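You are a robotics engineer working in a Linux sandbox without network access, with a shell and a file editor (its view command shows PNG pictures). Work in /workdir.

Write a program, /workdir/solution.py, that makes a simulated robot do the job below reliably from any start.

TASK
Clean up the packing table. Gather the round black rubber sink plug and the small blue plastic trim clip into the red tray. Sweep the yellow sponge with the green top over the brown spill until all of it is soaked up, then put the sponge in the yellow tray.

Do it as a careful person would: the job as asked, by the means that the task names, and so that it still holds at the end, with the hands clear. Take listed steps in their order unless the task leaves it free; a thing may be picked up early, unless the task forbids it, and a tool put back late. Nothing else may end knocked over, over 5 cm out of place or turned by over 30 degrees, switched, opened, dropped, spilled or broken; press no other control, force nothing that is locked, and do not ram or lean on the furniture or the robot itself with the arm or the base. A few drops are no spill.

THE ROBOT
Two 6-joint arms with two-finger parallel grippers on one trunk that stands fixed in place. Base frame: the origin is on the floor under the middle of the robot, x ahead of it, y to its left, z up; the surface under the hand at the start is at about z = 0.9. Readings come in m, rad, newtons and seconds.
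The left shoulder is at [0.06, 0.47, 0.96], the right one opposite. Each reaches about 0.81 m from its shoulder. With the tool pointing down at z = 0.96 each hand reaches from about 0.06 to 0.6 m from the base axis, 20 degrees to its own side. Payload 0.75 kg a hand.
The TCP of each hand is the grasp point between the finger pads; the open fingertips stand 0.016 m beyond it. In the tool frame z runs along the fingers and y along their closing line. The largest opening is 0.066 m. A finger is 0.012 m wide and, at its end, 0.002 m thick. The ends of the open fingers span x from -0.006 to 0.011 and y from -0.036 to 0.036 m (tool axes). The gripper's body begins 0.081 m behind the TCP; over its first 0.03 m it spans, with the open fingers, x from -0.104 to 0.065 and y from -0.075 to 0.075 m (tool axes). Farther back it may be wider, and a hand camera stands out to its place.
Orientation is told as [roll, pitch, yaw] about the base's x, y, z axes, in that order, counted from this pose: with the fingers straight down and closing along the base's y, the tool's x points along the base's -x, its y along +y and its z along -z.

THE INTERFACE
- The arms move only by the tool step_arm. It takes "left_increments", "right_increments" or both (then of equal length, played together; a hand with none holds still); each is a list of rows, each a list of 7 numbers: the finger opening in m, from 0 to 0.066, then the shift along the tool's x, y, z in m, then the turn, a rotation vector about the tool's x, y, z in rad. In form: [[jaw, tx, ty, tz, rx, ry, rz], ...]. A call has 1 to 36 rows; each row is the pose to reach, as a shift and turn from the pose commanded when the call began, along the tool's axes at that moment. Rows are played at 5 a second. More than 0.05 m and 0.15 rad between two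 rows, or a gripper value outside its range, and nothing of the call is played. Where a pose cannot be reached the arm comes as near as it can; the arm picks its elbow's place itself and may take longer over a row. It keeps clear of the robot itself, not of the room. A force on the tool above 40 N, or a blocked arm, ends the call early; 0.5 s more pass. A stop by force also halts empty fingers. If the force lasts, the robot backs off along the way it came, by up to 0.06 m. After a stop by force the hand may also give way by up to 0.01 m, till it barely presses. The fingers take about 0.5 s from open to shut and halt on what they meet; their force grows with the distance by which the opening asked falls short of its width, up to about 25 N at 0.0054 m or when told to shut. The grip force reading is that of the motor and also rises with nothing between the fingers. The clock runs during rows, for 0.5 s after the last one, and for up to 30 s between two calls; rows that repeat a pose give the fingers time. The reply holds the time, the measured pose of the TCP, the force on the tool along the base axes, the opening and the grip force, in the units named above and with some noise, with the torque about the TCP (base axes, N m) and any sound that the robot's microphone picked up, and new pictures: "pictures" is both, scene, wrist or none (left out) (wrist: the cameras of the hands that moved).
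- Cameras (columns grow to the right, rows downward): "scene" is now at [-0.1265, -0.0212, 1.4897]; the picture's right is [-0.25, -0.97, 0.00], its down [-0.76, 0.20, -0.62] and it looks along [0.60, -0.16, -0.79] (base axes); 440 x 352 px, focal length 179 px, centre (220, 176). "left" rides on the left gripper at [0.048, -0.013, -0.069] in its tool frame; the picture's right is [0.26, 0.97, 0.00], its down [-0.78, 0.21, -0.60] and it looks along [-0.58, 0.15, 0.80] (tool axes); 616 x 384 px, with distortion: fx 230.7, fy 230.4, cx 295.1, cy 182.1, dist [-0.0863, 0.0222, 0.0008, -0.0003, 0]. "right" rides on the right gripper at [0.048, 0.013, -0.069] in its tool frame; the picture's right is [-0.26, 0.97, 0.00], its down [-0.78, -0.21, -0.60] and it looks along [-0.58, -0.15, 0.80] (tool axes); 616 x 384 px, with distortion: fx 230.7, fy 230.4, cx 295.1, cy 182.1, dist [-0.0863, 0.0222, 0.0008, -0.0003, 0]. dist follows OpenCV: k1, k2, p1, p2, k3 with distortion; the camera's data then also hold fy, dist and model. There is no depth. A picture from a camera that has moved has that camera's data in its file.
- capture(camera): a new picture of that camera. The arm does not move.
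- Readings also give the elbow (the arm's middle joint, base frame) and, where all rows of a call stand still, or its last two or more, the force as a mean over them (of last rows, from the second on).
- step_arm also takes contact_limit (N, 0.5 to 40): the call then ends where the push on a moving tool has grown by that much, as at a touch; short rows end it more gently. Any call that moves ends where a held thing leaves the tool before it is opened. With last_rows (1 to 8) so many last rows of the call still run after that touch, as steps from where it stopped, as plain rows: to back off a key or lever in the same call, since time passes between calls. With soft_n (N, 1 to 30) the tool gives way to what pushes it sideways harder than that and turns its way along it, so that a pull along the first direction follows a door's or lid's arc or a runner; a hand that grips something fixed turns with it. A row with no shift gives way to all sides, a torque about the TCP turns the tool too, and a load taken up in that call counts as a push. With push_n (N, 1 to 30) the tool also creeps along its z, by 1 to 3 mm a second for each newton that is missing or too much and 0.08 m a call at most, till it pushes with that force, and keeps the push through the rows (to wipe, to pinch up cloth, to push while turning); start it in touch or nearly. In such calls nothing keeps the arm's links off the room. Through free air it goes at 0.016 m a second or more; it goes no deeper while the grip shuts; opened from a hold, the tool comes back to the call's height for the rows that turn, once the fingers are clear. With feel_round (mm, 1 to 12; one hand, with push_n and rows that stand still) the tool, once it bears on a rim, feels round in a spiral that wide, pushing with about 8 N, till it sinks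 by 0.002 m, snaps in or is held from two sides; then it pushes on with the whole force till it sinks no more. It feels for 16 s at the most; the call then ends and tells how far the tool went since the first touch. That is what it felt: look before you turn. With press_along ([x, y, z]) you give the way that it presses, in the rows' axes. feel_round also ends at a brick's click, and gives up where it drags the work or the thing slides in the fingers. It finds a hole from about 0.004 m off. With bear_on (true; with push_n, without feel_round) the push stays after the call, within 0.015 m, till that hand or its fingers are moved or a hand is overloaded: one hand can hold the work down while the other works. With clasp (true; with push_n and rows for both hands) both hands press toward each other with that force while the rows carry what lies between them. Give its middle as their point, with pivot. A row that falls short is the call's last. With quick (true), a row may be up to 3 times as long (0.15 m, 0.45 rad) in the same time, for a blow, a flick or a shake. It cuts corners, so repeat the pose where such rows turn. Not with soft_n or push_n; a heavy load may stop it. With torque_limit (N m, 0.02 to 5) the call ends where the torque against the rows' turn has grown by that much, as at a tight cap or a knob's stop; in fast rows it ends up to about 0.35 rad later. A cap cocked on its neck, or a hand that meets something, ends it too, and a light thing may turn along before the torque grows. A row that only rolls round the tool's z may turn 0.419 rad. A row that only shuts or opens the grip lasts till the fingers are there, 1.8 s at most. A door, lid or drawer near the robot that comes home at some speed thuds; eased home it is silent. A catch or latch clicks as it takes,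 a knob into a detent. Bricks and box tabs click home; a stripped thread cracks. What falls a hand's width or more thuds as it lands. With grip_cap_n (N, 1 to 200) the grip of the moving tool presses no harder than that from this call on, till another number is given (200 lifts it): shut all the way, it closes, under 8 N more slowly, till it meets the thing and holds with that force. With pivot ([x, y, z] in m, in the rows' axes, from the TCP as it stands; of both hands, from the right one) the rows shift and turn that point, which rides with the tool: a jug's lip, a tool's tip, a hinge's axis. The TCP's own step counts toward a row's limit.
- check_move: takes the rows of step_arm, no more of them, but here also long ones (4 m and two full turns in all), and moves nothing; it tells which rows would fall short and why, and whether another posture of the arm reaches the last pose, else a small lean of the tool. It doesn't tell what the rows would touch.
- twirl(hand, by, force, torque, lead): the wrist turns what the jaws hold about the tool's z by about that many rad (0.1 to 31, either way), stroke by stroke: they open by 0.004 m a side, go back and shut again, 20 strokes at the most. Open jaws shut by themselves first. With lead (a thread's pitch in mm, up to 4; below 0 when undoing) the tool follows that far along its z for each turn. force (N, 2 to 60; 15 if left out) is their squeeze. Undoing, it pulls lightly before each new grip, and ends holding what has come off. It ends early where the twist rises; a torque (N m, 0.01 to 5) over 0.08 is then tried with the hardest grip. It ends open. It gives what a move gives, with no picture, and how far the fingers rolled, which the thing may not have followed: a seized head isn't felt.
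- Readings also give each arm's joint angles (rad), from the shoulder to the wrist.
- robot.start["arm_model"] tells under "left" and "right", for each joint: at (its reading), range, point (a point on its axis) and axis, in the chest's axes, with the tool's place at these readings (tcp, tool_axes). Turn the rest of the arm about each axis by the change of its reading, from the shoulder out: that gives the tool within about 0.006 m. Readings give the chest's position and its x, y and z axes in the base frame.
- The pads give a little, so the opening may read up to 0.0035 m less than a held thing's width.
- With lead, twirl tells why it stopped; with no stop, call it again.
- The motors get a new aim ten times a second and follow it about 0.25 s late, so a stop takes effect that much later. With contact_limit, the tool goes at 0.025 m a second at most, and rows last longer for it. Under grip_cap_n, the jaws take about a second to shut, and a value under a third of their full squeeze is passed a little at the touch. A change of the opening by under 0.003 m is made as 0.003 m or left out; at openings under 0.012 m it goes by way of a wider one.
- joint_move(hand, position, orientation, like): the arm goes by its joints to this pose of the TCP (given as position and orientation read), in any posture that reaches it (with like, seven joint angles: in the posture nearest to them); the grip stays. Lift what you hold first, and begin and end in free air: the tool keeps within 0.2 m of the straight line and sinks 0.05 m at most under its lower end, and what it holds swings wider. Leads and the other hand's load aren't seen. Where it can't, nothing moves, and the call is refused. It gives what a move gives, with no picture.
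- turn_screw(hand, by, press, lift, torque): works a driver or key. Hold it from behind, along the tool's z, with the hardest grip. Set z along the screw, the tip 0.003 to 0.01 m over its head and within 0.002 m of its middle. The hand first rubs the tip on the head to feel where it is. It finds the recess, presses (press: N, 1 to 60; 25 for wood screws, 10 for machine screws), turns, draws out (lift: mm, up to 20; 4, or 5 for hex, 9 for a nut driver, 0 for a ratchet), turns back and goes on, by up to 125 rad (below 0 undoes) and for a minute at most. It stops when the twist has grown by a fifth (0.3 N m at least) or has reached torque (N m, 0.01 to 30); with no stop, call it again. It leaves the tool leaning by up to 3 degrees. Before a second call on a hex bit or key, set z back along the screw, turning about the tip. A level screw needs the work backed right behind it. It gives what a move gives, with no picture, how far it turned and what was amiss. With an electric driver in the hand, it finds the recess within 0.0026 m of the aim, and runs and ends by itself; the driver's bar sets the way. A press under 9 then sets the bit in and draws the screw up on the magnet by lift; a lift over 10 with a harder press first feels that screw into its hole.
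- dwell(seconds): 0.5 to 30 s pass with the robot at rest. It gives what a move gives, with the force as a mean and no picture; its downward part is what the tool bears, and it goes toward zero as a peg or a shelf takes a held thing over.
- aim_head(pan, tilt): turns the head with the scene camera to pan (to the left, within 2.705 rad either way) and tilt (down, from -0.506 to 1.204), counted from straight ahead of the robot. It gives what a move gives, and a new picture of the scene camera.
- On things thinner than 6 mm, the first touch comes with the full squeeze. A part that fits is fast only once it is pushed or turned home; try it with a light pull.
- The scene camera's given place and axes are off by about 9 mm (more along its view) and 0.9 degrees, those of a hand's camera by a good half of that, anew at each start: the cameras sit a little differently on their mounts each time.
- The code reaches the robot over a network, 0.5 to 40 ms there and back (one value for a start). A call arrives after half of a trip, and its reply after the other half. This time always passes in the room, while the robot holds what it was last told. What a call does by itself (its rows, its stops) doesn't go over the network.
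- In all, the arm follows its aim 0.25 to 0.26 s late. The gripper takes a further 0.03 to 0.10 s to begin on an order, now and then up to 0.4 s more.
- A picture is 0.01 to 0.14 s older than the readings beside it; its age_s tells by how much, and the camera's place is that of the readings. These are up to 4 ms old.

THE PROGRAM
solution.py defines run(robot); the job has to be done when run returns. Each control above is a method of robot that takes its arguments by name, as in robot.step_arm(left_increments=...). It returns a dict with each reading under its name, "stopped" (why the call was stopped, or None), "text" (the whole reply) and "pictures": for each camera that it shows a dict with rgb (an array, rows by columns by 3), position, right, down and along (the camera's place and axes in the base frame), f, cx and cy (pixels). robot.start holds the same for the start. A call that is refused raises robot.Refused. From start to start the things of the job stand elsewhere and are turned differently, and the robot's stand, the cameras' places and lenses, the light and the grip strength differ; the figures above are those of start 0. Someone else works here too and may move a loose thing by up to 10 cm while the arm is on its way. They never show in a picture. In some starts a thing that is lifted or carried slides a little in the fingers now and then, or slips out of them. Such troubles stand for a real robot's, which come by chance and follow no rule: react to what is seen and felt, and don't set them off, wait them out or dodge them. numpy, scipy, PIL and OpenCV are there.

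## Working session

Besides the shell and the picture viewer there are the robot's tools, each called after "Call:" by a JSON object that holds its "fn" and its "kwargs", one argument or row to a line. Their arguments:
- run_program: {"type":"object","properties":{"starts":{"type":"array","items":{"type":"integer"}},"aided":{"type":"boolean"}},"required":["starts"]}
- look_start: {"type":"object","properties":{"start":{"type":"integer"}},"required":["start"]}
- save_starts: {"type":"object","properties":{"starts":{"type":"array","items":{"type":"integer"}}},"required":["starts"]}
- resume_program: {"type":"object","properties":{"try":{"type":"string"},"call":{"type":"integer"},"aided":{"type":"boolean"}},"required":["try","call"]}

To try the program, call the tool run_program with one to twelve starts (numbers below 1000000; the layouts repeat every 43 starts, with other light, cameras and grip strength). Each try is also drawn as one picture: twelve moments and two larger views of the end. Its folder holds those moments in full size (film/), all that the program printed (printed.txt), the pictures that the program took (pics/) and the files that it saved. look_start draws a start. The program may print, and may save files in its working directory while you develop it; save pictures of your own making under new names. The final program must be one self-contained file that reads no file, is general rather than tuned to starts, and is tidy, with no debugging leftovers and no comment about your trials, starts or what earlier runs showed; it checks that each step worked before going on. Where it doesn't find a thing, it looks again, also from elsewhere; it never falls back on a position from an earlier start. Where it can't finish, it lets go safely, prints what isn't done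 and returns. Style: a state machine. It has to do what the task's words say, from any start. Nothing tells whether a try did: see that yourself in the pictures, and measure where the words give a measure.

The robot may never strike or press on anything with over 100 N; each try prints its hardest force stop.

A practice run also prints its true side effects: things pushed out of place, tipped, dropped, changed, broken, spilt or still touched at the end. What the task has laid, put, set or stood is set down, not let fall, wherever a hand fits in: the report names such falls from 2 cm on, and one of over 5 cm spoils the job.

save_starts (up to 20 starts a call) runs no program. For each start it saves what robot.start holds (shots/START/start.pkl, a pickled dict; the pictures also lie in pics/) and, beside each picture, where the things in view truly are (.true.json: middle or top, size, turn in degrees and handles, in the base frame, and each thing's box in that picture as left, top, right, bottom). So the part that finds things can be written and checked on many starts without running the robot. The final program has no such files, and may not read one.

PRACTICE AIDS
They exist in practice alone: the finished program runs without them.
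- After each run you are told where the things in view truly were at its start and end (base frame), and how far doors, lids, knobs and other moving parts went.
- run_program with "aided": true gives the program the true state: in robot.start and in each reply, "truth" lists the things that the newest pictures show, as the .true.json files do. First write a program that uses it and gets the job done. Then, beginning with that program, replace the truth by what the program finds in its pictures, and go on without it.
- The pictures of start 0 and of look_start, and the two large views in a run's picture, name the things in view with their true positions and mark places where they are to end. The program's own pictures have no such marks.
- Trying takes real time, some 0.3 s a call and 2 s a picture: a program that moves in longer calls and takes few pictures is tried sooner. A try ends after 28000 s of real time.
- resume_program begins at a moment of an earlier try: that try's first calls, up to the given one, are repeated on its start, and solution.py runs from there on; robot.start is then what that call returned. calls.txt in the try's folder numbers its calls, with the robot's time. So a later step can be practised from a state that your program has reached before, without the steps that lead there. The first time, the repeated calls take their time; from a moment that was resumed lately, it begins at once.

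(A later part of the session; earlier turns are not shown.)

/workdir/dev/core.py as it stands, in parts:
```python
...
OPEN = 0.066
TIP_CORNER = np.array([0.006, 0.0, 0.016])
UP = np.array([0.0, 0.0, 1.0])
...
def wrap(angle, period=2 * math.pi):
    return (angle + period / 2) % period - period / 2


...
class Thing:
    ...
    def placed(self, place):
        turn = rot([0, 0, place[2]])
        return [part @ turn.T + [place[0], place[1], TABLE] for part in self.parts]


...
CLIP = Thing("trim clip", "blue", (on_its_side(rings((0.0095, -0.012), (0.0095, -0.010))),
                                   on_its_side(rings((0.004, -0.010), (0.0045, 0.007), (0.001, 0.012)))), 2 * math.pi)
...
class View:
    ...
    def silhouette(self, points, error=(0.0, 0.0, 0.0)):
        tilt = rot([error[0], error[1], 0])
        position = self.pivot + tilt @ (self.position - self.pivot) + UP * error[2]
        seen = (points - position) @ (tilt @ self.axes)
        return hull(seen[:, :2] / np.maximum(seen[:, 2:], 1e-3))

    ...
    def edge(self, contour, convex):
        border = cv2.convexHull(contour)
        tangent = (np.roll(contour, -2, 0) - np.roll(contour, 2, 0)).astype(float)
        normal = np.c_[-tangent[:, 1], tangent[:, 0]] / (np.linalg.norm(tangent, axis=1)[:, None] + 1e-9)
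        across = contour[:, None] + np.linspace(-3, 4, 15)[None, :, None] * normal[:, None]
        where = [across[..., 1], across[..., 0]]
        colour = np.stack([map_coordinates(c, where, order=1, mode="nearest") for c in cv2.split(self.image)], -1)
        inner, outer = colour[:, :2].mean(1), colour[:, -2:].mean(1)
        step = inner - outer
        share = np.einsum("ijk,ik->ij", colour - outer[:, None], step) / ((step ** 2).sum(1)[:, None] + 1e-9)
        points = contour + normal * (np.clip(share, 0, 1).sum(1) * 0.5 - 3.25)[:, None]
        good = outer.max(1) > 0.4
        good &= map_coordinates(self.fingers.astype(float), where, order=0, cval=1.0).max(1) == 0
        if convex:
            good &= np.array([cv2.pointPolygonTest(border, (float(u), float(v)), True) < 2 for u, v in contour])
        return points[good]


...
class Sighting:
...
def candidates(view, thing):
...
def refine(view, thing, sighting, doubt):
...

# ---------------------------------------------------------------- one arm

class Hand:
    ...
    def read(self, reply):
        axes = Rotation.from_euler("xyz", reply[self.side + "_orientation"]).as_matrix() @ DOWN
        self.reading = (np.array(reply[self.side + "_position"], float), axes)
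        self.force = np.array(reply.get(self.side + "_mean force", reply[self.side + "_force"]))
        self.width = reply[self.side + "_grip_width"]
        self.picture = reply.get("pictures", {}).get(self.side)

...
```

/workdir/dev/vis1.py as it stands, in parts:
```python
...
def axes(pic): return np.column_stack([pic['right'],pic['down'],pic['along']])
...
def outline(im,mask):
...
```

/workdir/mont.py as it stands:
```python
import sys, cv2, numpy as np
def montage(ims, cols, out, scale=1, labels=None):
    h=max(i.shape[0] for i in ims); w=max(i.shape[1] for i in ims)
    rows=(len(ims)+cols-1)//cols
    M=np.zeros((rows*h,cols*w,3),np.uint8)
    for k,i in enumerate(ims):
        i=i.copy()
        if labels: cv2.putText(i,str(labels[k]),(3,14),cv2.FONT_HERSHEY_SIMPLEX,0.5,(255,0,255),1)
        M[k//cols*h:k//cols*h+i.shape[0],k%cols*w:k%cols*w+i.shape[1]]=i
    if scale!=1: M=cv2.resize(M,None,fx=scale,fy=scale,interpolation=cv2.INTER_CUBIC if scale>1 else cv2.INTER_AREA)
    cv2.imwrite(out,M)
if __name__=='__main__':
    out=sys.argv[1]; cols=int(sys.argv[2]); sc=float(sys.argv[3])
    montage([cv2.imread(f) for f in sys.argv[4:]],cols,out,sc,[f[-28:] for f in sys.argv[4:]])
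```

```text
  #5 l t=11.7 n=7 p=[0.2992, 0.1223, 1.1015] o=[-0.012, 0.0, -0.004] F=[-9.3, 14.8, -11.3] w=0.066 ff=0.0 {'pictures': 'wrist'}  
  #6 l t=13.1 n=28 p=[0.3125, 0.0095, 1.0923] o=[-0.012, -0.134, -0.178] F=[-6.8, 14.0, -6.0] w=0.066 ff=0.1 {'pictures': 'wrist'}  ['row 4 (row 4: the arm is stretched; short by 0.004 m and 0.0 rad)']
  #7 l t=16.5 n=14 p=[0.614, 0.229, 1.0282] o=[-0.002, -0.351, -0.41] F=[3.9, -1.8, 6.4] w=0.066 ff=0.1 {'pictures': 'wrist'}  
  #8 l t=17.6 n=3 p=[0.6319, 0.2213, 0.9812] o=[0.0, -0.358, -0.41] F=[3.0, -0.6, 6.2] w=0.066 ff=0.2 {'pictures': 'wrist'}  
  #9 l t=18.8 n=3 p=[0.6148, 0.2283, 1.0021] o=[0.0, -0.309, -0.412] F=[1.0, -0.2, -6.7] w=0.066 ff=0.0   
  #10 l t=20.5 n=6 p=[0.4846, 0.2003, 1.0208] o=[-0.004, 0.037, -0.571] F=[24.6, -14.2, 5.7] w=0.066 ff=0.0 {'pictures': 'wrist'}  
  #11 l t=21.6 n=3 p=[0.4817, 0.2024, 0.9659] o=[-0.004, 0.044, -0.569] F=[21.4, -13.8, 4.1] w=0.066 ff=0.1 {'pictures': 'wrist'}  
  #12 l t=22.8 n=3 p=[0.4821, 0.2021, 1.0318] o=[-0.003, 0.024, -0.571] F=[-12.7, 7.6, -8.9] w=0.066 ff=0.0   
  #13 l t=24.7 n=7 p=[0.3361, 0.2683, 1.0935] o=[-0.007, 0.016, -0.998] F=[12.9, -8.8, 6.1] w=0.066 ff=0.2 {'pictures': 'wrist'}  
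  #14 r t=27.1 n=9 p=[0.2983, -0.2531, 1.1122] o=[0.008, -0.003, 0.298] F=[-8.4, -8.7, -7.8] w=0.066 ff=0.1 {'pictures': 'wrist'}  
  #15 r t=29.4 n=9 p=[0.5186, -0.1914, 1.0877] o=[0.01, -0.211, 0.538] F=[-23.1, -13.8, -13.2] w=0.066 ff=0.0 {'pictures': 'wrist'}  
  #16 r t=31.5 n=8 p=[0.3784, -0.0643, 1.0617] o=[0.003, -0.037, 0.906] F=[-18.1, -22.9, -12.5] w=0.066 ff=0.1 {'pictures': 'wrist'}  
  #17 r t=33.5 n=7 p=[0.4041, -0.21, 1.0503] o=[0.006, 0.024, 0.647] F=[17.1, 12.8, 5.5] w=0.066 ff=0.1 {'pictures': 'wrist'}

start 12: the program ran to its end; ended at 34 s after 17 calls; force stops 0; side effects: none; picture: runs/010_start12/film.png
truly, at the start (base frame, m): trim clip middle [0.317, 0.248, 0.909], turned 75.0 degrees; parts tray middle [0.392, 0.039, 0.92], turned 125.0 degrees; sink plug middle [0.571, 0.037, 0.91], turned -6.0 degrees; sponge middle [0.368, -0.282, 0.916]; parts tray middle [0.597, -0.106, 0.915], turned 66.0 degrees; brake pad box middle [0.38, -0.45, 0.937], turned -86.0 degrees
truly, at the end (base frame, m): trim clip middle [0.317, 0.248, 0.909], turned 75.0 degrees; parts tray middle [0.392, 0.039, 0.92], turned 125.0 degrees; sink plug middle [0.632, 0.018, 0.911], turned 4.0 degrees; sponge middle [0.368, -0.282, 0.916]; parts tray middle [0.597, -0.106, 0.915], turned 66.0 degrees; brake pad box middle [0.38, -0.45, 0.937], turned -86.0 degrees; top packing table drawer middle [0.425, -0.405, 0.72], slid to 0.0 (shut 0.0, open 0.336); fuel filter box middle [0.38, -0.63, 0.97], turned -98.0 degrees; open job card middle [0.71, -0.43, 0.914], turned 90.0 degrees
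truly, parts that move: top packing table drawer slides from 0 (shut) to 336 (open) mm: 0 at the start, 0 to 0 on the way, 0 at the end
  #1 l t=3.1 n=13 p=[0.2215, 0.4702, 1.1192] o=[-0.016, -0.007, -0.499] F=[9.7, -2.2, 8.8] w=0.0661 ff=0.1 {'pictures': 'wrist'}  
  #2 r t=6.3 n=13 p=[0.2211, -0.471, 1.1397] o=[0.016, -0.003, 0.496] F=[9.9, 1.4, 8.5] w=0.0661 ff=0.0 {'pictures': 'wrist'}  
  #3 aim_head {'pan': 0.0, 'tilt': 0.8}
  #4 l t=9.5 n=8 p=[0.2963, 0.2834, 1.1089] o=[-0.01, 0.005, -0.002] F=[-9.6, 7.9, -8.8] w=0.0661 ff=0.1 {'pictures': 'wrist'}  
  #5 l t=11.5 n=7 p=[0.2995, 0.1222, 1.1029] o=[-0.007, 0.0, -0.002] F=[-10.7, 17.7, -13.9] w=0.0661 ff=0.2 {'pictures': 'wrist'}  
  #6 l t=14.0 n=10 p=[0.3718, 0.0626, 1.0903] o=[-0.003, -0.15, -0.915] F=[-16.6, 20.4, -13.1] w=0.0661 ff=0.0 {'pictures': 'wrist'}  
  #7 l t=16.0 n=7 p=[0.5247, 0.0748, 1.0273] o=[-0.005, -0.412, -0.705] F=[-23.1, 18.7, -9.2] w=0.0661 ff=0.1 {'pictures': 'wrist'}  
  #8 l t=17.2 n=3 p=[0.541, 0.0606, 0.9772] o=[-0.005, -0.412, -0.705] F=[-19.4, 16.2, -3.6] w=0.0661 ff=0.1 {'pictures': 'wrist'}  
  #9 l t=18.4 n=3 p=[0.5291, 0.0716, 1.0025] o=[-0.005, -0.382, -0.705] F=[4.5, -3.7, -5.9] w=0.0661 ff=0.1   
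  #10 l t=21.1 n=11 p=[0.3203, 0.246, 1.0359] o=[-0.007, 0.001, -0.711] F=[13.4, -10.3, 3.7] w=0.0661 ff=0.0 {'pictures': 'wrist'}  
  #11 l t=22.2 n=3 p=[0.3179, 0.2476, 0.9903] o=[-0.007, -0.016, -0.71] F=[1.3, -2.3, 8.0] w=0.0661 ff=0.0 {'pictures': 'wrist'}  
  #12 l t=23.4 n=3 p=[0.3162, 0.2488, 1.0307] o=[-0.007, 0.021, -0.71] F=[-1.0, 1.1, -9.5] w=0.0661 ff=0.1   
  #13 l t=24.7 n=4 p=[0.3301, 0.2689, 1.0917] o=[-0.014, 0.014, -0.999] F=[-1.9, 0.1, -9.9] w=0.0661 ff=0.2 {'pictures': 'wrist'}  
  #14 r t=27.0 n=9 p=[0.2963, -0.2545, 1.1096] o=[0.007, 0.005, 0.306] F=[-9.3, -10.3, -9.6] w=0.0661 ff=0.1 {'pictures': 'wrist'}  
  #15 r t=29.6 n=10 p=[0.534, -0.1473, 1.0755] o=[0.007, -0.382, 0.594] F=[-24.0, -14.9, -11.9] w=0.0661 ff=0.0 {'pictures': 'wrist'}  
  #16 r t=31.7 n=8 p=[0.3765, -0.0659, 1.0615] o=[0.0, -0.032, 0.909] F=[-18.9, -24.5, -14.4] w=0.0661 ff=0.0 {'pictures': 'wrist'}  
  #17 r t=34.1 n=9 p=[0.3706, -0.2789, 1.0531] o=[0.009, 0.019, 0.546] F=[15.1, 9.3, 6.0] w=0.0661 ff=0.1 {'pictures': 'wrist'}
```

```bash
cd /workdir; cat > dev/proxy.py <<'EOF'


import pickle as _pk
np.set_printoptions(precision=4,suppress=True,linewidth=220)
_trace=[]
def dbg(*a): _trace.append(' '.join(str(x) for x in a))
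class Proxy:
    def __init__(s,robot): s._r=robot; s.start=robot.start; s.Refused=robot.Refused; s.log=[('start',{},dict(robot.start))]
    def __getattr__(s,n):
        f=getattr(s._r,n)
        def g(**k):
            r=f(**k); s.log.append((n,k,dict(r)))
            side='left' if 'left_increments' in k else 'right' if 'right_increments' in k else None
            if side:
                ex={a:b for a,b in k.items() if 'incr' not in a}
                short=[r[a] for a in r if 'out of reach' in a or 'sound' in a or 'hear' in a]
                dbg(f"  #{len(s.log)-1} {side[0]} t={r['t']:.1f} n={len(k[side+'_increments'])} p={r[side+'_position']} o={r[side+'_orientation']} F={r.get(side+'_mean force',r[side+'_force'])} w={r[side+'_grip_width']} ff={r[side+'_finger_force']} {'pic' if ex.pop('pictures',0) else ''} {ex or ''} {r['stopped'] or ''} {short or ''}")
            else: dbg(f"  #{len(s.log)-1} {n} {k}")
            return r
        return g
    def dump(s):
        _pk.dump(s.log,open('log.pkl','wb')); open('trace.txt','w').write('\n'.join(_trace)+'\n')
_main=run
def run(robot):
    p=Proxy(robot)
    try: _main(p)
    finally: p.dump()
EOF
cat > dev/d1.py <<'EOF'
import sys,pickle; sys.path.insert(0,'/workdir'); sys.path.insert(0,'/workdir/dev')
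from mont import montage
import numpy as np, cv2
ims=[];lab=[]
for s in (0,12):
    log=pickle.load(open(f'runs/010_start{s}/log.pkl','rb'))
    print(s,[(i,t['centre']) for i,(n,k,r) in enumerate(log) for t in r.get('truth',[]) if t['name']=='sink plug'])
    for i in (6,7,8):
        ims.append(log[i][2]['pictures']['left']['rgb'][...,::-1]); lab.append((s,i))
montage(ims,3,'tmp/a.png',0.7,lab)
log=pickle.load(open(f'runs/010_start1/log.pkl','rb'))
print([t for t in log[3][2]['truth'] if 'tray' in t['name']],[t for t in log[0][2]['truth'] if 'tray' in t['name']])
EOF
python3 dev/d1.py; du -sh runs; df -h . | tail -1
```

```text
0 [(0, [0.507, 0.098, 0.91]), (1, [0.507, 0.098, 0.91]), (2, [0.507, 0.098, 0.91]), (3, [0.507, 0.098, 0.91]), (4, [0.507, 0.098, 0.91]), (5, [0.507, 0.098, 0.91]), (6, [0.507, 0.098, 0.91]), (7, [0.507, 0.098, 0.91]), (8, [0.496, 0.078, 0.911]), (9, [0.469, 0.028, 0.91]), (10, [0.469, 0.028, 0.91]), (11, [0.469, 0.028, 0.91]), (12, [0.469, 0.028, 0.91]), (13, [0.469, 0.028, 0.91]), (14, [0.469, 0.028, 0.91]), (15, [0.469, 0.028, 0.91]), (16, [0.469, 0.028, 0.91]), (17, [0.469, 0.028, 0.91])]
12 [(0, [0.571, 0.037, 0.91]), (1, [0.571, 0.037, 0.91]), (2, [0.571, 0.037, 0.91]), (3, [0.571, 0.037, 0.91]), (4, [0.571, 0.037, 0.91]), (5, [0.571, 0.037, 0.91]), (6, [0.571, 0.037, 0.91]), (7, [0.571, 0.037, 0.91]), (8, [0.628, 0.02, 0.91]), (9, [0.632, 0.018, 0.911]), (10, [0.632, 0.018, 0.911]), (11, [0.632, 0.018, 0.911]), (12, [0.632, 0.018, 0.911]), (13, [0.632, 0.018, 0.911]), (14, [0.632, 0.018, 0.911]), (15, [0.632, 0.018, 0.911]), (16, [0.632, 0.018, 0.911]), (17, [0.632, 0.018, 0.911])]
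[{'name': 'parts tray', 'centre': [0.539, 0.078, 0.92], 'size': [0.11, 0.11, 0.04], 'yaw': 39.0, 'tilt': 0, 'foot_top_z': [0.9, 0.94]}, {'name': 'parts tray', 'centre': [0.622, -0.154, 0.915], 'size': [0.12, 0.12, 0.03], 'yaw': -99.0, 'tilt': 0, 'foot_top_z': [0.9, 0.93]}, {'name': 'parts tray', 'centre': [0.42, -0.8, 0.93], 'size': [0.26, 0.18, 0.06], 'yaw': -90.0, 'tilt': 0, 'foot_top_z': [0.9, 0.96]}] [{'name': 'parts tray', 'centre': [0.539, 0.078, 0.92], 'size': [0.11, 0.11, 0.04], 'yaw': 39.0, 'tilt': 0, 'foot_top_z': [0.9, 0.94]}, {'name': 'parts tray', 'centre': [0.622, -0.154, 0.915], 'size': [0.12, 0.12, 0.03], 'yaw': -99.0, 'tilt': 0, 'foot_top_z': [0.9, 0.93]}]
440M	runs
/dev/vda        252G  1.9G   80G   3% /
```

View /workdir/tmp/a.png

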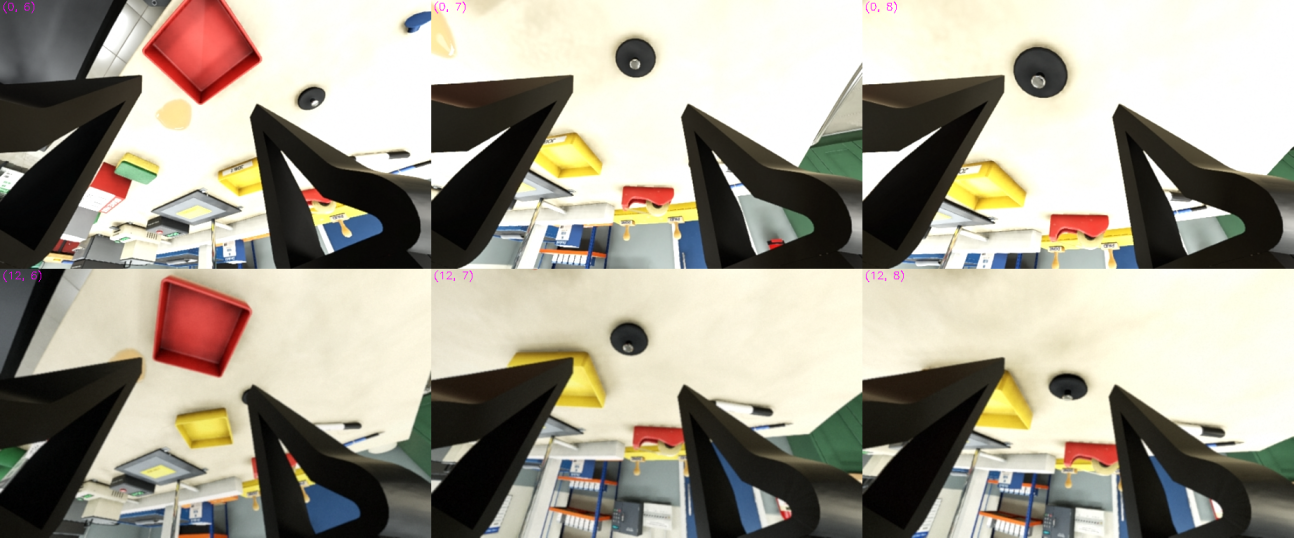

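```bash
cd /workdir; cat > dev/d2.py <<'EOF'
import sys,pickle; sys.path.insert(0,'/workdir'); sys.path.insert(0,'/workdir/dev')
from mont import montage
from core import *
ims=[];lab=[]
for s in (0,1,2,4,5,6,7,8,9,10,11,12):
    log=pickle.load(open(f'runs/010_start{s}/log.pkl','rb'))
    p=log[11][2]['pictures']['left']; v=View(p)
    c=candidates(v,CLIP)
    c=c[0]; u,w=c.contour.mean(0).astype(int)
    im=np.ascontiguousarray(np.pad(p['rgb'],((50,50),(50,50),(0,0)))[w:w+100,u:u+100,::-1])
    im=cv2.resize(im,None,fx=2.2,fy=2.2,interpolation=cv2.INTER_CUBIC)
    best=min((refine(v,CLIP,Sighting(c.place+[0,0,k*math.pi/3],0,c.contour),np.array([0.002,0.002,0.005])) for k in range(6)),key=lambda f:f[2])
    for part in CLIP.placed(best[0]):
        sil=v.silhouette(part,best[1]); px=cv2.projectPoints(np.c_[sil,np.ones(len(sil))],np.zeros(3),np.zeros(3),v.lens,v.dist)[0][:,0]
        cv2.polylines(im,[np.round(((px-[u-50,w-50])+0.5)*2.2-0.5).astype(np.int32)],True,(0,0,255),1)
    for e in v.edge(c.contour,False): cv2.circle(im,tuple(np.round((e-[u-50,w-50]+0.5)*2.2-0.5).astype(int)),0,(0,255,0))
    t=[t for t in log[11][2]['truth'] if t['name']=='trim clip'][0]
    print(s,round(c.match,2),best[0][:2]-t['centre'][:2],round(np.degrees(wrap(best[0][2]-np.radians(t['yaw'])))),best[1],best[2],t['size'])
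    ims.append(im); lab.append(s)
montage(ims,6,'tmp/a.png',1,lab)
EOF
python3 -c "
import numpy as np; np.set_printoptions(precision=4,suppress=True); exec(open('dev/d2.py').read())"
```

```text
0 0.82 [-0.0057 -0.0003] 0 [-0.     -0.0008 -0.004 ] 0.3975032542427519 [0.024, 0.023, 0.019]
1 0.79 [ 0.0043 -0.0149] 3 [-0.0001  0.0004  0.0135] 0.4159444079339821 [0.024, 0.023, 0.019]
2 0.73 [0.0056 0.004 ] 0 [ 0.0002 -0.0002  0.0044] 0.5232823519282682 [0.024, 0.023, 0.019]
4 0.8 [-0.009  -0.0065] -2 [-0.0001 -0.0001  0.0161] 0.33154230099038423 [0.024, 0.023, 0.019]
5 0.86 [-0.0121  0.0033] 1 [-0.0007  0.     -0.001 ] 0.5168485384938877 [0.024, 0.023, 0.019]
6 0.84 [0.0042 0.0018] 1 [ 0.0002 -0.0006 -0.0038] 0.3566079328287793 [0.024, 0.023, 0.019]
7 0.88 [ 0.0101 -0.0067] 3 [ 0.0004 -0.0006 -0.001 ] 0.4672299010613256 [0.024, 0.023, 0.019]
8 0.79 [0.0039 0.0079] -1 [ 0.0001 -0.0006  0.0011] 0.3093441704635767 [0.024, 0.023, 0.019]
9 0.87 [ 0.0077 -0.0037] -5 [-0.0004  0.0002  0.0086] 0.4792934025891291 [0.024, 0.023, 0.019]
10 0.76 [0.0036 0.0009] 4 [-0.0001  0.0001  0.0134] 0.3803789632152723 [0.024, 0.023, 0.019]
11 0.78 [0.0084 0.0044] -4 [ 0.0001 -0.0005  0.0046] 0.2246669123360159 [0.024, 0.023, 0.019]
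12 0.83 [ 0.0025 -0.0158] 2 [ 0.0003 -0.0002  0.0116] 0.433033762982099 [0.024, 0.023, 0.019]
```

View /workdir/tmp/a.png

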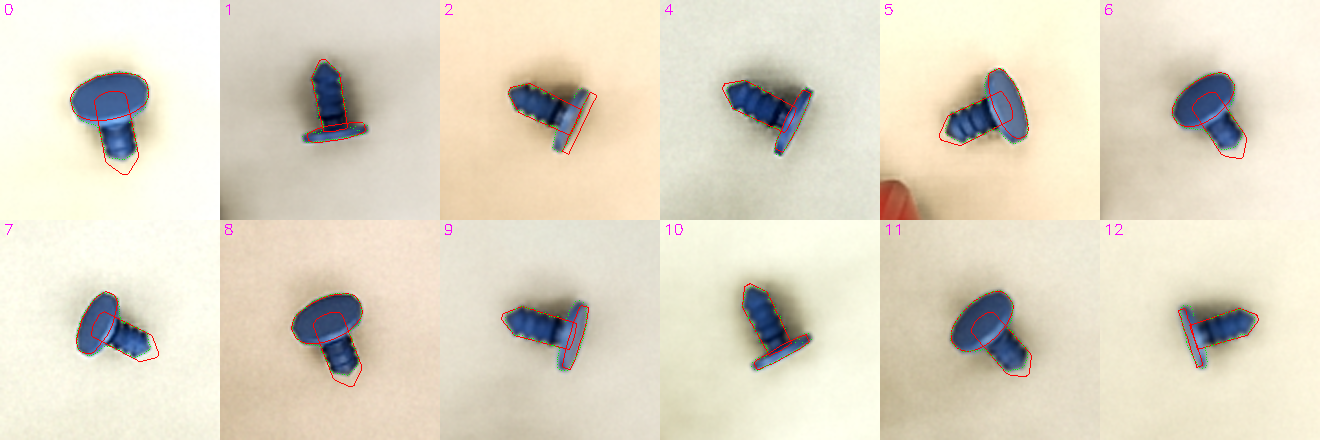

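```bash
cd /workdir; mkdir -p src; cat > src/a_geometry.py <<'EOF'
"""Clean up the packing table.

A state machine gathers the sink plug and the trim clip into the red tray, wipes up the spill with the sponge
and lays the sponge in the yellow tray. Things are found by fitting their outlines to the pictures.

A pose is [x, y, z, yaw, lean, roll] of the TCP; a place is [x, y, yaw] of a thing on the table.
"""
import itertools
import math
from dataclasses import dataclass

import cv2
import numpy as np
from scipy.ndimage import map_coordinates
from scipy.optimize import least_squares
from scipy.spatial.transform import Rotation

TABLE = 0.9
OPEN = 0.066
TIP = 0.016
WALL = 0.003
UP = np.array([0.0, 0.0, 1.0])
DOWN = np.diag([-1.0, 1.0, -1.0])
X, Y, Z, YAW, LEAN, ROLL = range(6)


# ---------------------------------------------------------------- geometry

def rot(vector):
    return cv2.Rodrigues(np.asarray(vector, float))[0]


def wrap(angle, period=2 * math.pi):
    return (angle + period / 2) % period - period / 2


def heading(angle):
    return np.array([math.cos(angle), math.sin(angle)])


def distance(a, b):
    return math.hypot(a[X] - b[X], a[Y] - b[Y])


def in_frame(points, place):
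    """The points' x and y along and across a place."""
    return (np.asarray(points)[..., :2] - place[:2]) @ rot(UP * place[2])[:2, :2]


def tool_axes(pose):
    angles = np.asarray(pose)[..., [ROLL, LEAN, YAW]] * [1, -1, 1]
    return Rotation.from_euler("xyz", angles).as_matrix() @ DOWN


def pointing(xy, height, yaw, lean=0.0, roll=0.0, back=0.0):
    """The pose that puts the fingertips so high over xy, drawn back along the fingers by `back`."""
    pose = np.array([xy[X], xy[Y], TABLE + height, yaw, lean, roll])
    pose[:3] -= (TIP + back) * np.array([*(heading(yaw) * math.sin(lean) * math.cos(roll)
                                           + heading(yaw + math.pi / 2) * math.sin(roll)),
                                         -math.cos(lean) * math.cos(roll)])
    return pose


def shifted(pose, up=0.0, ahead=0.0, left=0.0):
    step = ahead * heading(pose[YAW]) + left * heading(pose[YAW] + math.pi / 2)
    return pose + [*step, up, 0, 0, 0]


def hull(points):
    return points[cv2.convexHull(points.astype(np.float32), returnPoints=False)[:, 0]]


def outside(points, polygon):
    """How far each point lies outside a convex polygon; negative inside."""
    edge = np.roll(polygon, -1, 0) - polygon
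    normal = np.c_[edge[:, 1], -edge[:, 0]] / (np.linalg.norm(edge, axis=1)[:, None] + 1e-12)
    return (points @ normal.T - (polygon * normal).sum(1)).max(1)


def overlap(a, b):
    a, b = (1000 * a).astype(np.float32), (1000 * b).astype(np.float32)
    common = cv2.intersectConvexConvex(a, b)[0]
    return common / max(cv2.contourArea(a) + cv2.contourArea(b) - common, 1e-6)


def centroid(polygon):
    m = cv2.moments((1000 * polygon).astype(np.float32))
    return np.array([m["m10"], m["m01"]]) / (1000 * m["m00"]) if m["m00"] else polygon.mean(0)


# ---------------------------------------------------------------- the things

def slab(length, width, radius, heights):
    arc = np.linspace(0, math.pi / 2, 5)
    corner = np.c_[length / 2 - radius * (1 - np.cos(arc)), width / 2 - radius * (1 - np.sin(arc))]
    ring = np.vstack([corner * signs for signs in ((1, 1), (-1, 1), (-1, -1), (1, -1))])
    return np.vstack([np.c_[ring, np.full(len(ring), z)] for z in heights])


def rings(*sections):
    arc = np.linspace(0, 2 * math.pi, 24, endpoint=False)
    return np.vstack([np.c_[r * np.cos(arc), r * np.sin(arc), np.full(24, z)] for r, z in sections])


def on_its_side(points):
    return points @ rot([0, math.pi / 2 + 0.24, 0]).T + [0.001, 0, 0.0072]


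@dataclass(frozen=True, eq=False)
class Thing:
    """The convex parts of a thing that show its colour, and the turn after which it looks the same."""
    name: str
    colour: str
    parts: tuple
    period: float

    @property
    def size(self):
        """Half the length, half the width and the height."""
        return np.abs(np.vstack(self.parts)).max(0)

    def placed(self, place):
        return [part @ rot(UP * place[2]).T + [place[X], place[Y], TABLE] for part in self.parts]

    def gap(self, points, place, hollow=False):
        """How far points are from the thing, or from its walls where they are to go inside it."""
        aside = (np.abs(in_frame(points, place)) - self.size[:2]).max(-1)
        return np.maximum(-aside - WALL if hollow else aside, points[..., Z] - TABLE - self.size[Z])

    def holds(self, place, other):
        return bool((np.abs(in_frame(other, place)) < self.size[:2] - WALL).all())


PLUG = Thing("sink plug", "dark", (rings((0.020, 0.0), (0.0235, 0.008), (0.0235, 0.011)),), 0.0)
CLIP = Thing("trim clip", "blue", (on_its_side(rings((0.0095, -0.012), (0.0095, -0.010))),
                                   on_its_side(rings((0.004, -0.010), (0.0045, 0.007), (0.001, 0.012)))), 2 * math.pi)
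SPONGE = Thing("sponge", "green", (slab(0.095, 0.065, 0.008, (0.026, 0.032)),), math.pi)
RED_TRAY = Thing("red tray", "red", (slab(0.11, 0.11, 0.004, (0.0, 0.04)),), math.pi / 2)
YELLOW_TRAY = Thing("yellow tray", "yellow", (slab(0.12, 0.12, 0.004, (0.0, 0.03)),), math.pi / 2)
CARTON = Thing("brake pad box", "red", (slab(0.16, 0.09, 0.001, (0.0, 0.075)),), math.pi)
EOF
cat > src/b_seeing.py <<'EOF'


# ---------------------------------------------------------------- seeing

class View:
    """One picture, scaled so that the table is white, with its camera."""

    def __init__(self, picture):
        self.position = np.array(picture["position"], float)
        self.pivot = self.position
        self.axes = np.column_stack([picture["right"], picture["down"], picture["along"]])
        self.f = picture["f"]
        self.lens = np.array([[self.f, 0, picture["cx"]], [0, picture.get("fy", self.f), picture["cy"]], [0, 0, 1]])
        self.dist = np.array(picture.get("dist", np.zeros(5)), float)
        rgb = np.asarray(picture["rgb"], np.float32)
        sample = rgb[::4, ::4].reshape(-1, 3)
        pale = sample[sample.min(1) >= 0.65 * sample.max(1)]
        white = np.median(pale[pale.max(1) >= np.percentile(pale.max(1), 70)], 0)
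        self.image = cv2.GaussianBlur(rgb, (0, 0), 0.6) / np.maximum(white, 1)
        self.fingers = np.zeros(rgb.shape[:2], bool)

    def mask(self, colour):
        r, g, b = cv2.split(self.image)
        high = self.image.max(2)
        if colour == "red":
            found = (r - np.maximum(g, b) > 0.25 * r) & (r > 0.2) & (g - b < 0.3 * (r - b))
        elif colour == "green":
            found = (g - np.maximum(r, b) > 0.13 * g) & (g > 0.12)
        elif colour == "yellow":
            found = (np.minimum(r, g) - b > 0.3 * high) & (high > 0.35) & (g > 0.7 * r) & (g < 1.15 * r)
        elif colour == "blue":
            found = (b - r > 0.07 + 0.1 * b) & (b > 1.08 * g)
        else:
            found = (high < 0.55) & (high - self.image.min(2) < 0.13)
        return found & ~self.fingers

    def flat(self, pixels):
        """Pixels as points on the ideal picture plane at distance 1."""
        pixels = np.asarray(pixels, float).reshape(-1, 1, 2)
        return cv2.undistortPointsIter(pixels, self.lens, self.dist, None, None, (3, 20, 1e-7))[:, 0]

    def rays(self, pixels):
        flat = self.flat(pixels)
        return np.c_[flat, np.ones(len(flat))] @ self.axes.T

    def on_table(self, pixels, height=0.0):
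        rays = self.rays(pixels)
        reach = (TABLE + height - self.position[Z]) / np.minimum(rays[:, Z], -1e-3)
        return self.position[:2] + rays[:, :2] * reach[:, None]

    def project(self, points, error=(0.0, 0.0, 0.0)):
        """Points on the ideal picture plane, given the camera's error: tilt about x, tilt about y, height."""
        tilt = rot([error[X], error[Y], 0])
        position = self.pivot + tilt @ (self.position - self.pivot) + UP * error[Z]
        seen = (points - position) @ (tilt @ self.axes)
        return seen[:, :2] / np.maximum(seen[:, 2:], 1e-3)

    def silhouette(self, points, error=(0.0, 0.0, 0.0)):
        return hull(self.project(points, error))

    def sample(self, layer, flat, missing=0.0):
        """What a layer of the picture holds at points of the ideal picture plane."""
        rays = np.c_[np.clip(flat, -3, 3), np.ones(len(flat))]
        pixels = cv2.projectPoints(rays, np.zeros(3), np.zeros(3), self.lens, self.dist)[0][:, 0]
        return map_coordinates(layer.astype(np.float32), pixels.T[::-1], order=1, cval=missing)

    def blobs(self, colour):
        contours, links = cv2.findContours(self.mask(colour).astype(np.uint8), cv2.RETR_CCOMP, cv2.CHAIN_APPROX_NONE)
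        return [c[:, 0] for k, c in enumerate(contours) if links[0, k, 3] < 0 and len(c) >= 4]

    def edge(self, contour, convex):
        """A blob's outline to a fraction of a pixel, without the stretches where something hides it."""
        tangent = (np.roll(contour, -2, 0) - np.roll(contour, 2, 0)).astype(float)
        normal = np.c_[-tangent[:, 1], tangent[:, 0]] / (np.linalg.norm(tangent, axis=1)[:, None] + 1e-9)
        across = contour[:, None] + np.linspace(-3, 4, 15)[None, :, None] * normal[:, None]
        where = [across[..., 1], across[..., 0]]
        colour = np.stack([map_coordinates(c, where, order=1, mode="nearest") for c in cv2.split(self.image)], -1)
        inner, outer = colour[:, :2].mean(1), colour[:, -2:].mean(1)
        step = inner - outer
        share = np.einsum("ijk,ik->ij", colour - outer[:, None], step) / ((step ** 2).sum(1)[:, None] + 1e-9)
        points = contour + normal * (np.clip(share, 0, 1).sum(1) * 0.5 - 3.25)[:, None]
        good = outer.max(1) > 0.4
        good &= map_coordinates(self.fingers.astype(float), where, order=0, cval=1.0).max(1) == 0
        if convex:
            border = cv2.convexHull(contour)
            good &= np.array([cv2.pointPolygonTest(border, (float(u), float(v)), True) < 2 for u, v in contour])
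        return points[good]


@dataclass
class Blob:
    place: np.ndarray
    match: float
    contour: np.ndarray


@dataclass
class Fit:
    place: np.ndarray
    error: np.ndarray
    misfit: float


def in_work_area(xy):
    return 0.15 < xy[X] < 0.80 and abs(xy[Y]) < 0.6


def candidates(view, thing):
    """The blobs of the thing's colour, best first by how well they match its outline at their distance."""
    middle = np.vstack(thing.parts)[:, Z].mean()
    found = []
    for contour in view.blobs(thing.colour):
        border = hull((contour[:, None] + [[-0.5, 0], [0.5, 0], [0, -0.5], [0, 0.5]]).reshape(-1, 2))
        xy = view.on_table(centroid(border), middle)[0]
        if not in_work_area(xy):
            continue
        shape = view.flat(border)
        filled = (cv2.contourArea(contour) + len(contour) / 2) / cv2.contourArea(border.astype(np.float32))
        best = Blob(np.r_[xy, 0], 0.0, contour)
        for yaw in np.arange(0, max(thing.period, 0.1), math.pi / 12):
            model = view.silhouette(np.vstack(thing.placed([*xy, yaw])))
            match = min(1.0, filled / 0.7) * overlap(shape, model + centroid(shape) - centroid(model))
            if match > best.match:
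                best = Blob(np.r_[xy, yaw], match, contour)
            if match < 0.1:
                break
        found.append(best)
    return sorted(found, key=lambda blob: -blob.match)


def fit_outline(view, thing, points, start, doubt):
    """Fits the thing's place, and the camera's error within its doubt, to points of an outline."""
    def misfit(x):
        return view.f * np.min([outside(points, view.silhouette(part, x[3:])) for part in thing.placed(x)], 0)

    def cost(x):
        off = misfit(x)
        robust = np.sign(off) * np.sqrt(2 * np.log1p(off ** 2 / 2))
        return np.r_[robust * math.sqrt(min(1.0, 30 / len(points))) / 0.6, x[3:] / doubt, x[2] - start[2]]

    scale = [0.002, 0.002, 0.05, 0.01, 0.01, 0.002]
    x = least_squares(cost, np.r_[start, 0, 0, 0], x_scale=scale, max_nfev=40).x
    return Fit(x[:3], x[3:], float(np.percentile(np.abs(misfit(x)), 65)))


def support(view, thing, fit):
    """The shares of a fitted thing's silhouette that show its colour, and that show something else."""
    shapes = [view.silhouette(part, fit.error) for part in thing.placed(fit.place)]
    low, high = np.vstack(shapes).min(0), np.vstack(shapes).max(0)
    grid = low + (high - low) * np.mgrid[0:1:30j, 0:1:30j].reshape(2, -1).T
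    grid = grid[np.min([outside(grid, shape) for shape in shapes], 0) < 0]
    if len(grid) == 0:
        return 0.0, 1.0
    coloured = view.mask(thing.colour)
    other = ~coloured & ~view.fingers & (view.image.max(2) > 0.4)
    return view.sample(coloured, grid).mean(), view.sample(other, grid).mean()


def measure(view, thing, doubt, near=None, within=0.16):
    """The best fit of the thing in a picture, or None where nothing there bears it out."""
    blobs = [b for b in candidates(view, thing) if b.match > 0.12 and (near is None or distance(b.place, near) < within)]
    for blob in blobs[:3]:
        points = view.edge(blob.contour, len(thing.parts) == 1)
        if len(points) < 12:
            continue
        turns = np.arange(0, max(thing.period, 0.1), min(thing.period, math.pi) / 3 or 1.0)
        starts = [blob.place + [0, 0, turn] for turn in turns] + ([] if near is None else [np.array(near)])
        fit = min((fit_outline(view, thing, view.flat(points), start, doubt) for start in starts), key=lambda f: f.misfit)
        shown, belied = support(view, thing, fit)
        view.note = (round(blob.match, 2), round(fit.misfit, 2), round(float(shown), 2), round(float(belied), 2))
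        if fit.misfit < 1.0 and shown > 0.35 and belied < 0.3 and (np.abs(fit.error) < 4 * np.array(doubt) + 0.01).all():
            return fit
    return None
EOF
python3 - <<'EOF'
src=open('/workdir/dev/core.py').read()
i=src.index('# ---------------------------------------------------------------- one arm')
open('/workdir/src/c_arm.py','w').write('\n\n'+src[i:].replace('TIP_CORNER','np.array([0.006, 0.0, TIP])'))
EOF
cat > dev/lib.py <<'EOF'
import sys,pickle,glob; sys.path.insert(0,'/workdir')
for f in sorted(glob.glob('/workdir/src/[a-z]_*.py')): exec(compile(open(f).read(),f,'exec'))
from mont import montage
np.set_printoptions(precision=4,suppress=True,linewidth=200)
def dbg(*a): pass
class Fake:
    def __init__(s,log): s.start=log[0][2]
def load(run): return pickle.load(open(f'/workdir/runs/{run}/log.pkl','rb'))
def true(r,thing):
    for t in r.get('truth',[]):
        if t['name']==thing.name or (t['name']=='parts tray' and 'tray' in thing.name and abs(t['size'][0]-2*thing.size[0])<0.003):
            return np.r_[t['centre'][:2],np.radians(t.get('yaw',0))]
S=(0,1,2,4,5,6,7,8,9,10,11,12)
EOF
cat > dev/d3.py <<'EOF'
exec(open('/workdir/dev/lib.py').read())
for s in S:
    log=load(f'010_start{s}'); r=log[3][2]; v=View(r['pictures']['scene'])
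    out=[]
    for th in (RED_TRAY,YELLOW_TRAY,SPONGE,CARTON,PLUG,CLIP):
        c=candidates(v,th); t=true(r,th)
        if not c: out.append('none'); continue
        d=distance(c[0].place,t)*1000 if t is not None else -1
        f=measure(v,th,[0.003,0.003,0.01]) if th not in (PLUG,CLIP) else None
        out.append(f"{th.name[:4]} {c[0].match:.2f}/{c[1].match if len(c)>1 else 0:.2f} {d:3.0f}"+(f" fit {distance(f.place,t)*1000:3.0f} {np.degrees(wrap(f.place[2]-t[2],th.period)):4.0f}" if f else f' {v.note}' if th not in (PLUG,CLIP) else ''))
    print(s,' | '.join(out))
EOF
python3 dev/d3.py
```

```text
0 red  0.95/0.42   8 fit   7    2 | yell 0.88/0.37   8 fit   9    1 | spon 0.89/0.00   4 fit   8    9 | brak 0.60/0.29 481 (0.29, 1.05, 0.17, 0.82) | sink 0.73/0.08  10 | trim 0.18/0.00 292
1 red  0.89/0.27  20 fit  22    1 | yell 0.87/0.34  20 fit  13   -1 | spon 0.86/0.00  17 fit  19   28 | brak 0.59/0.20 490 (0.2, 2.46, 0.16, 0.84) | sink 0.68/0.57  19 | trim 0.61/0.54 391
2 red  0.94/0.55  18 fit  16    1 | yell 0.95/0.43  14 fit  17    2 | spon 0.94/0.00   8 fit  20   74 | brak 0.63/0.37 483 (0.37, 2.16, 0.28, 0.72) | sink 0.93/0.31  20 | trim 0.22/0.00  25
4 red  0.92/0.45   8 fit  10   -0 | yell 0.91/0.46  12 fit   8    0 | spon 0.95/0.00   4 fit   3    2 | brak 0.61/0.31 450 (0.31, 1.55, 0.25, 0.75) | sink 0.79/0.29  18 | trim 0.55/0.48  -1
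5 red  0.93/0.41   3 fit  15    1 | yell 0.93/0.38   2 fit  17    0 | spon 0.95/0.00   1 fit   9  -18 | brak 0.61/0.29 471 (0.29, 1.57, 0.23, 0.77) | sink 0.80/0.62   6 | trim 0.61/0.36 175
6 red  0.94/0.36   9 fit  17    0 | yell 0.91/0.39   9 fit   6   -1 | spon 0.92/0.24  13 fit  10   -5 | brak 0.61/0.25 514 (0.25, 1.8, 0.18, 0.82) | sink 0.73/0.56   6 | trim 0.41/0.00   7
7 red  0.95/0.47   9 fit  18   -1 | yell 0.91/0.40   7 fit  17   -1 | spon 0.93/0.00   6 fit  16   10 | brak 0.58/0.32 515 (0.32, 2.0, 0.24, 0.76) | sink 0.78/0.25  11 | trim 0.64/0.56 194
8 red  0.92/0.48   4 fit  13   -1 | yell 0.92/0.40  12 fit  13   -1 | spon 0.93/0.00  13 fit  13   20 | brak 0.61/0.32 477 (0.32, 2.27, 0.24, 0.76) | sink 0.79/0.54   8 | trim 0.48/0.44 265
9 red  0.92/0.62  28 fit  34    0 | yell 0.93/0.20  40 fit  26   -1 | spon 0.92/0.03  37 fit  24  -75 | brak 0.65/0.42 483 (0.42, 1.74, 0.29, 0.71) | sink 0.91/0.28  26 | trim 0.46/0.44 215
10 red  0.93/0.27  20 fit  37   -2 | yell 0.91/0.45  21 fit  36    1 | spon 0.92/0.00  17 fit  29   25 | brak 0.60/0.19 550 (0.19, 1.69, 0.17, 0.83) | sink 0.73/0.54  24 | trim 0.53/0.52 209
11 red  0.93/0.28   8 fit  19    1 | yell 0.90/0.33   8 fit  25    1 | spon 0.89/0.00   8 fit  19  -58 | brak 0.59/0.20 498 (0.2, 1.98, 0.17, 0.83) | sink 0.54/0.48  13 | trim 0.34/0.29 248
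12 red  0.94/0.43  11 fit  24   -1 | yell 0.92/0.39  13 fit  21    0 | spon 0.91/0.00  14 fit  18   20 | brak 0.63/0.30 498 (0.3, 0.74, 0.19, 0.81) | sink 0.79/0.28  11 | trim 0.63/0.58  -1
```

```bash
cd /workdir; cat > dev/d4.py <<'EOF'
exec(open('/workdir/dev/lib.py').read())
ims=[]
for s in (0,1,5,11):
    log=load(f'010_start{s}'); r=log[3][2]; p=r['pictures']['scene']; v=View(p)
    im=np.ascontiguousarray(p['rgb'][70:200,60:400,::-1]); m=np.zeros_like(p['rgb'])
    for c,col in (('red',(0,0,255)),('blue',(255,100,0)),('dark',(90,90,90)),('green',(0,200,0)),('yellow',(0,255,255))): m[v.mask(c)]=col
    ims+=[im,m[70:200,60:400]]
montage(ims,2,'tmp/a.png',2)
EOF
python3 dev/d4.py
```

```text
(no output)
```

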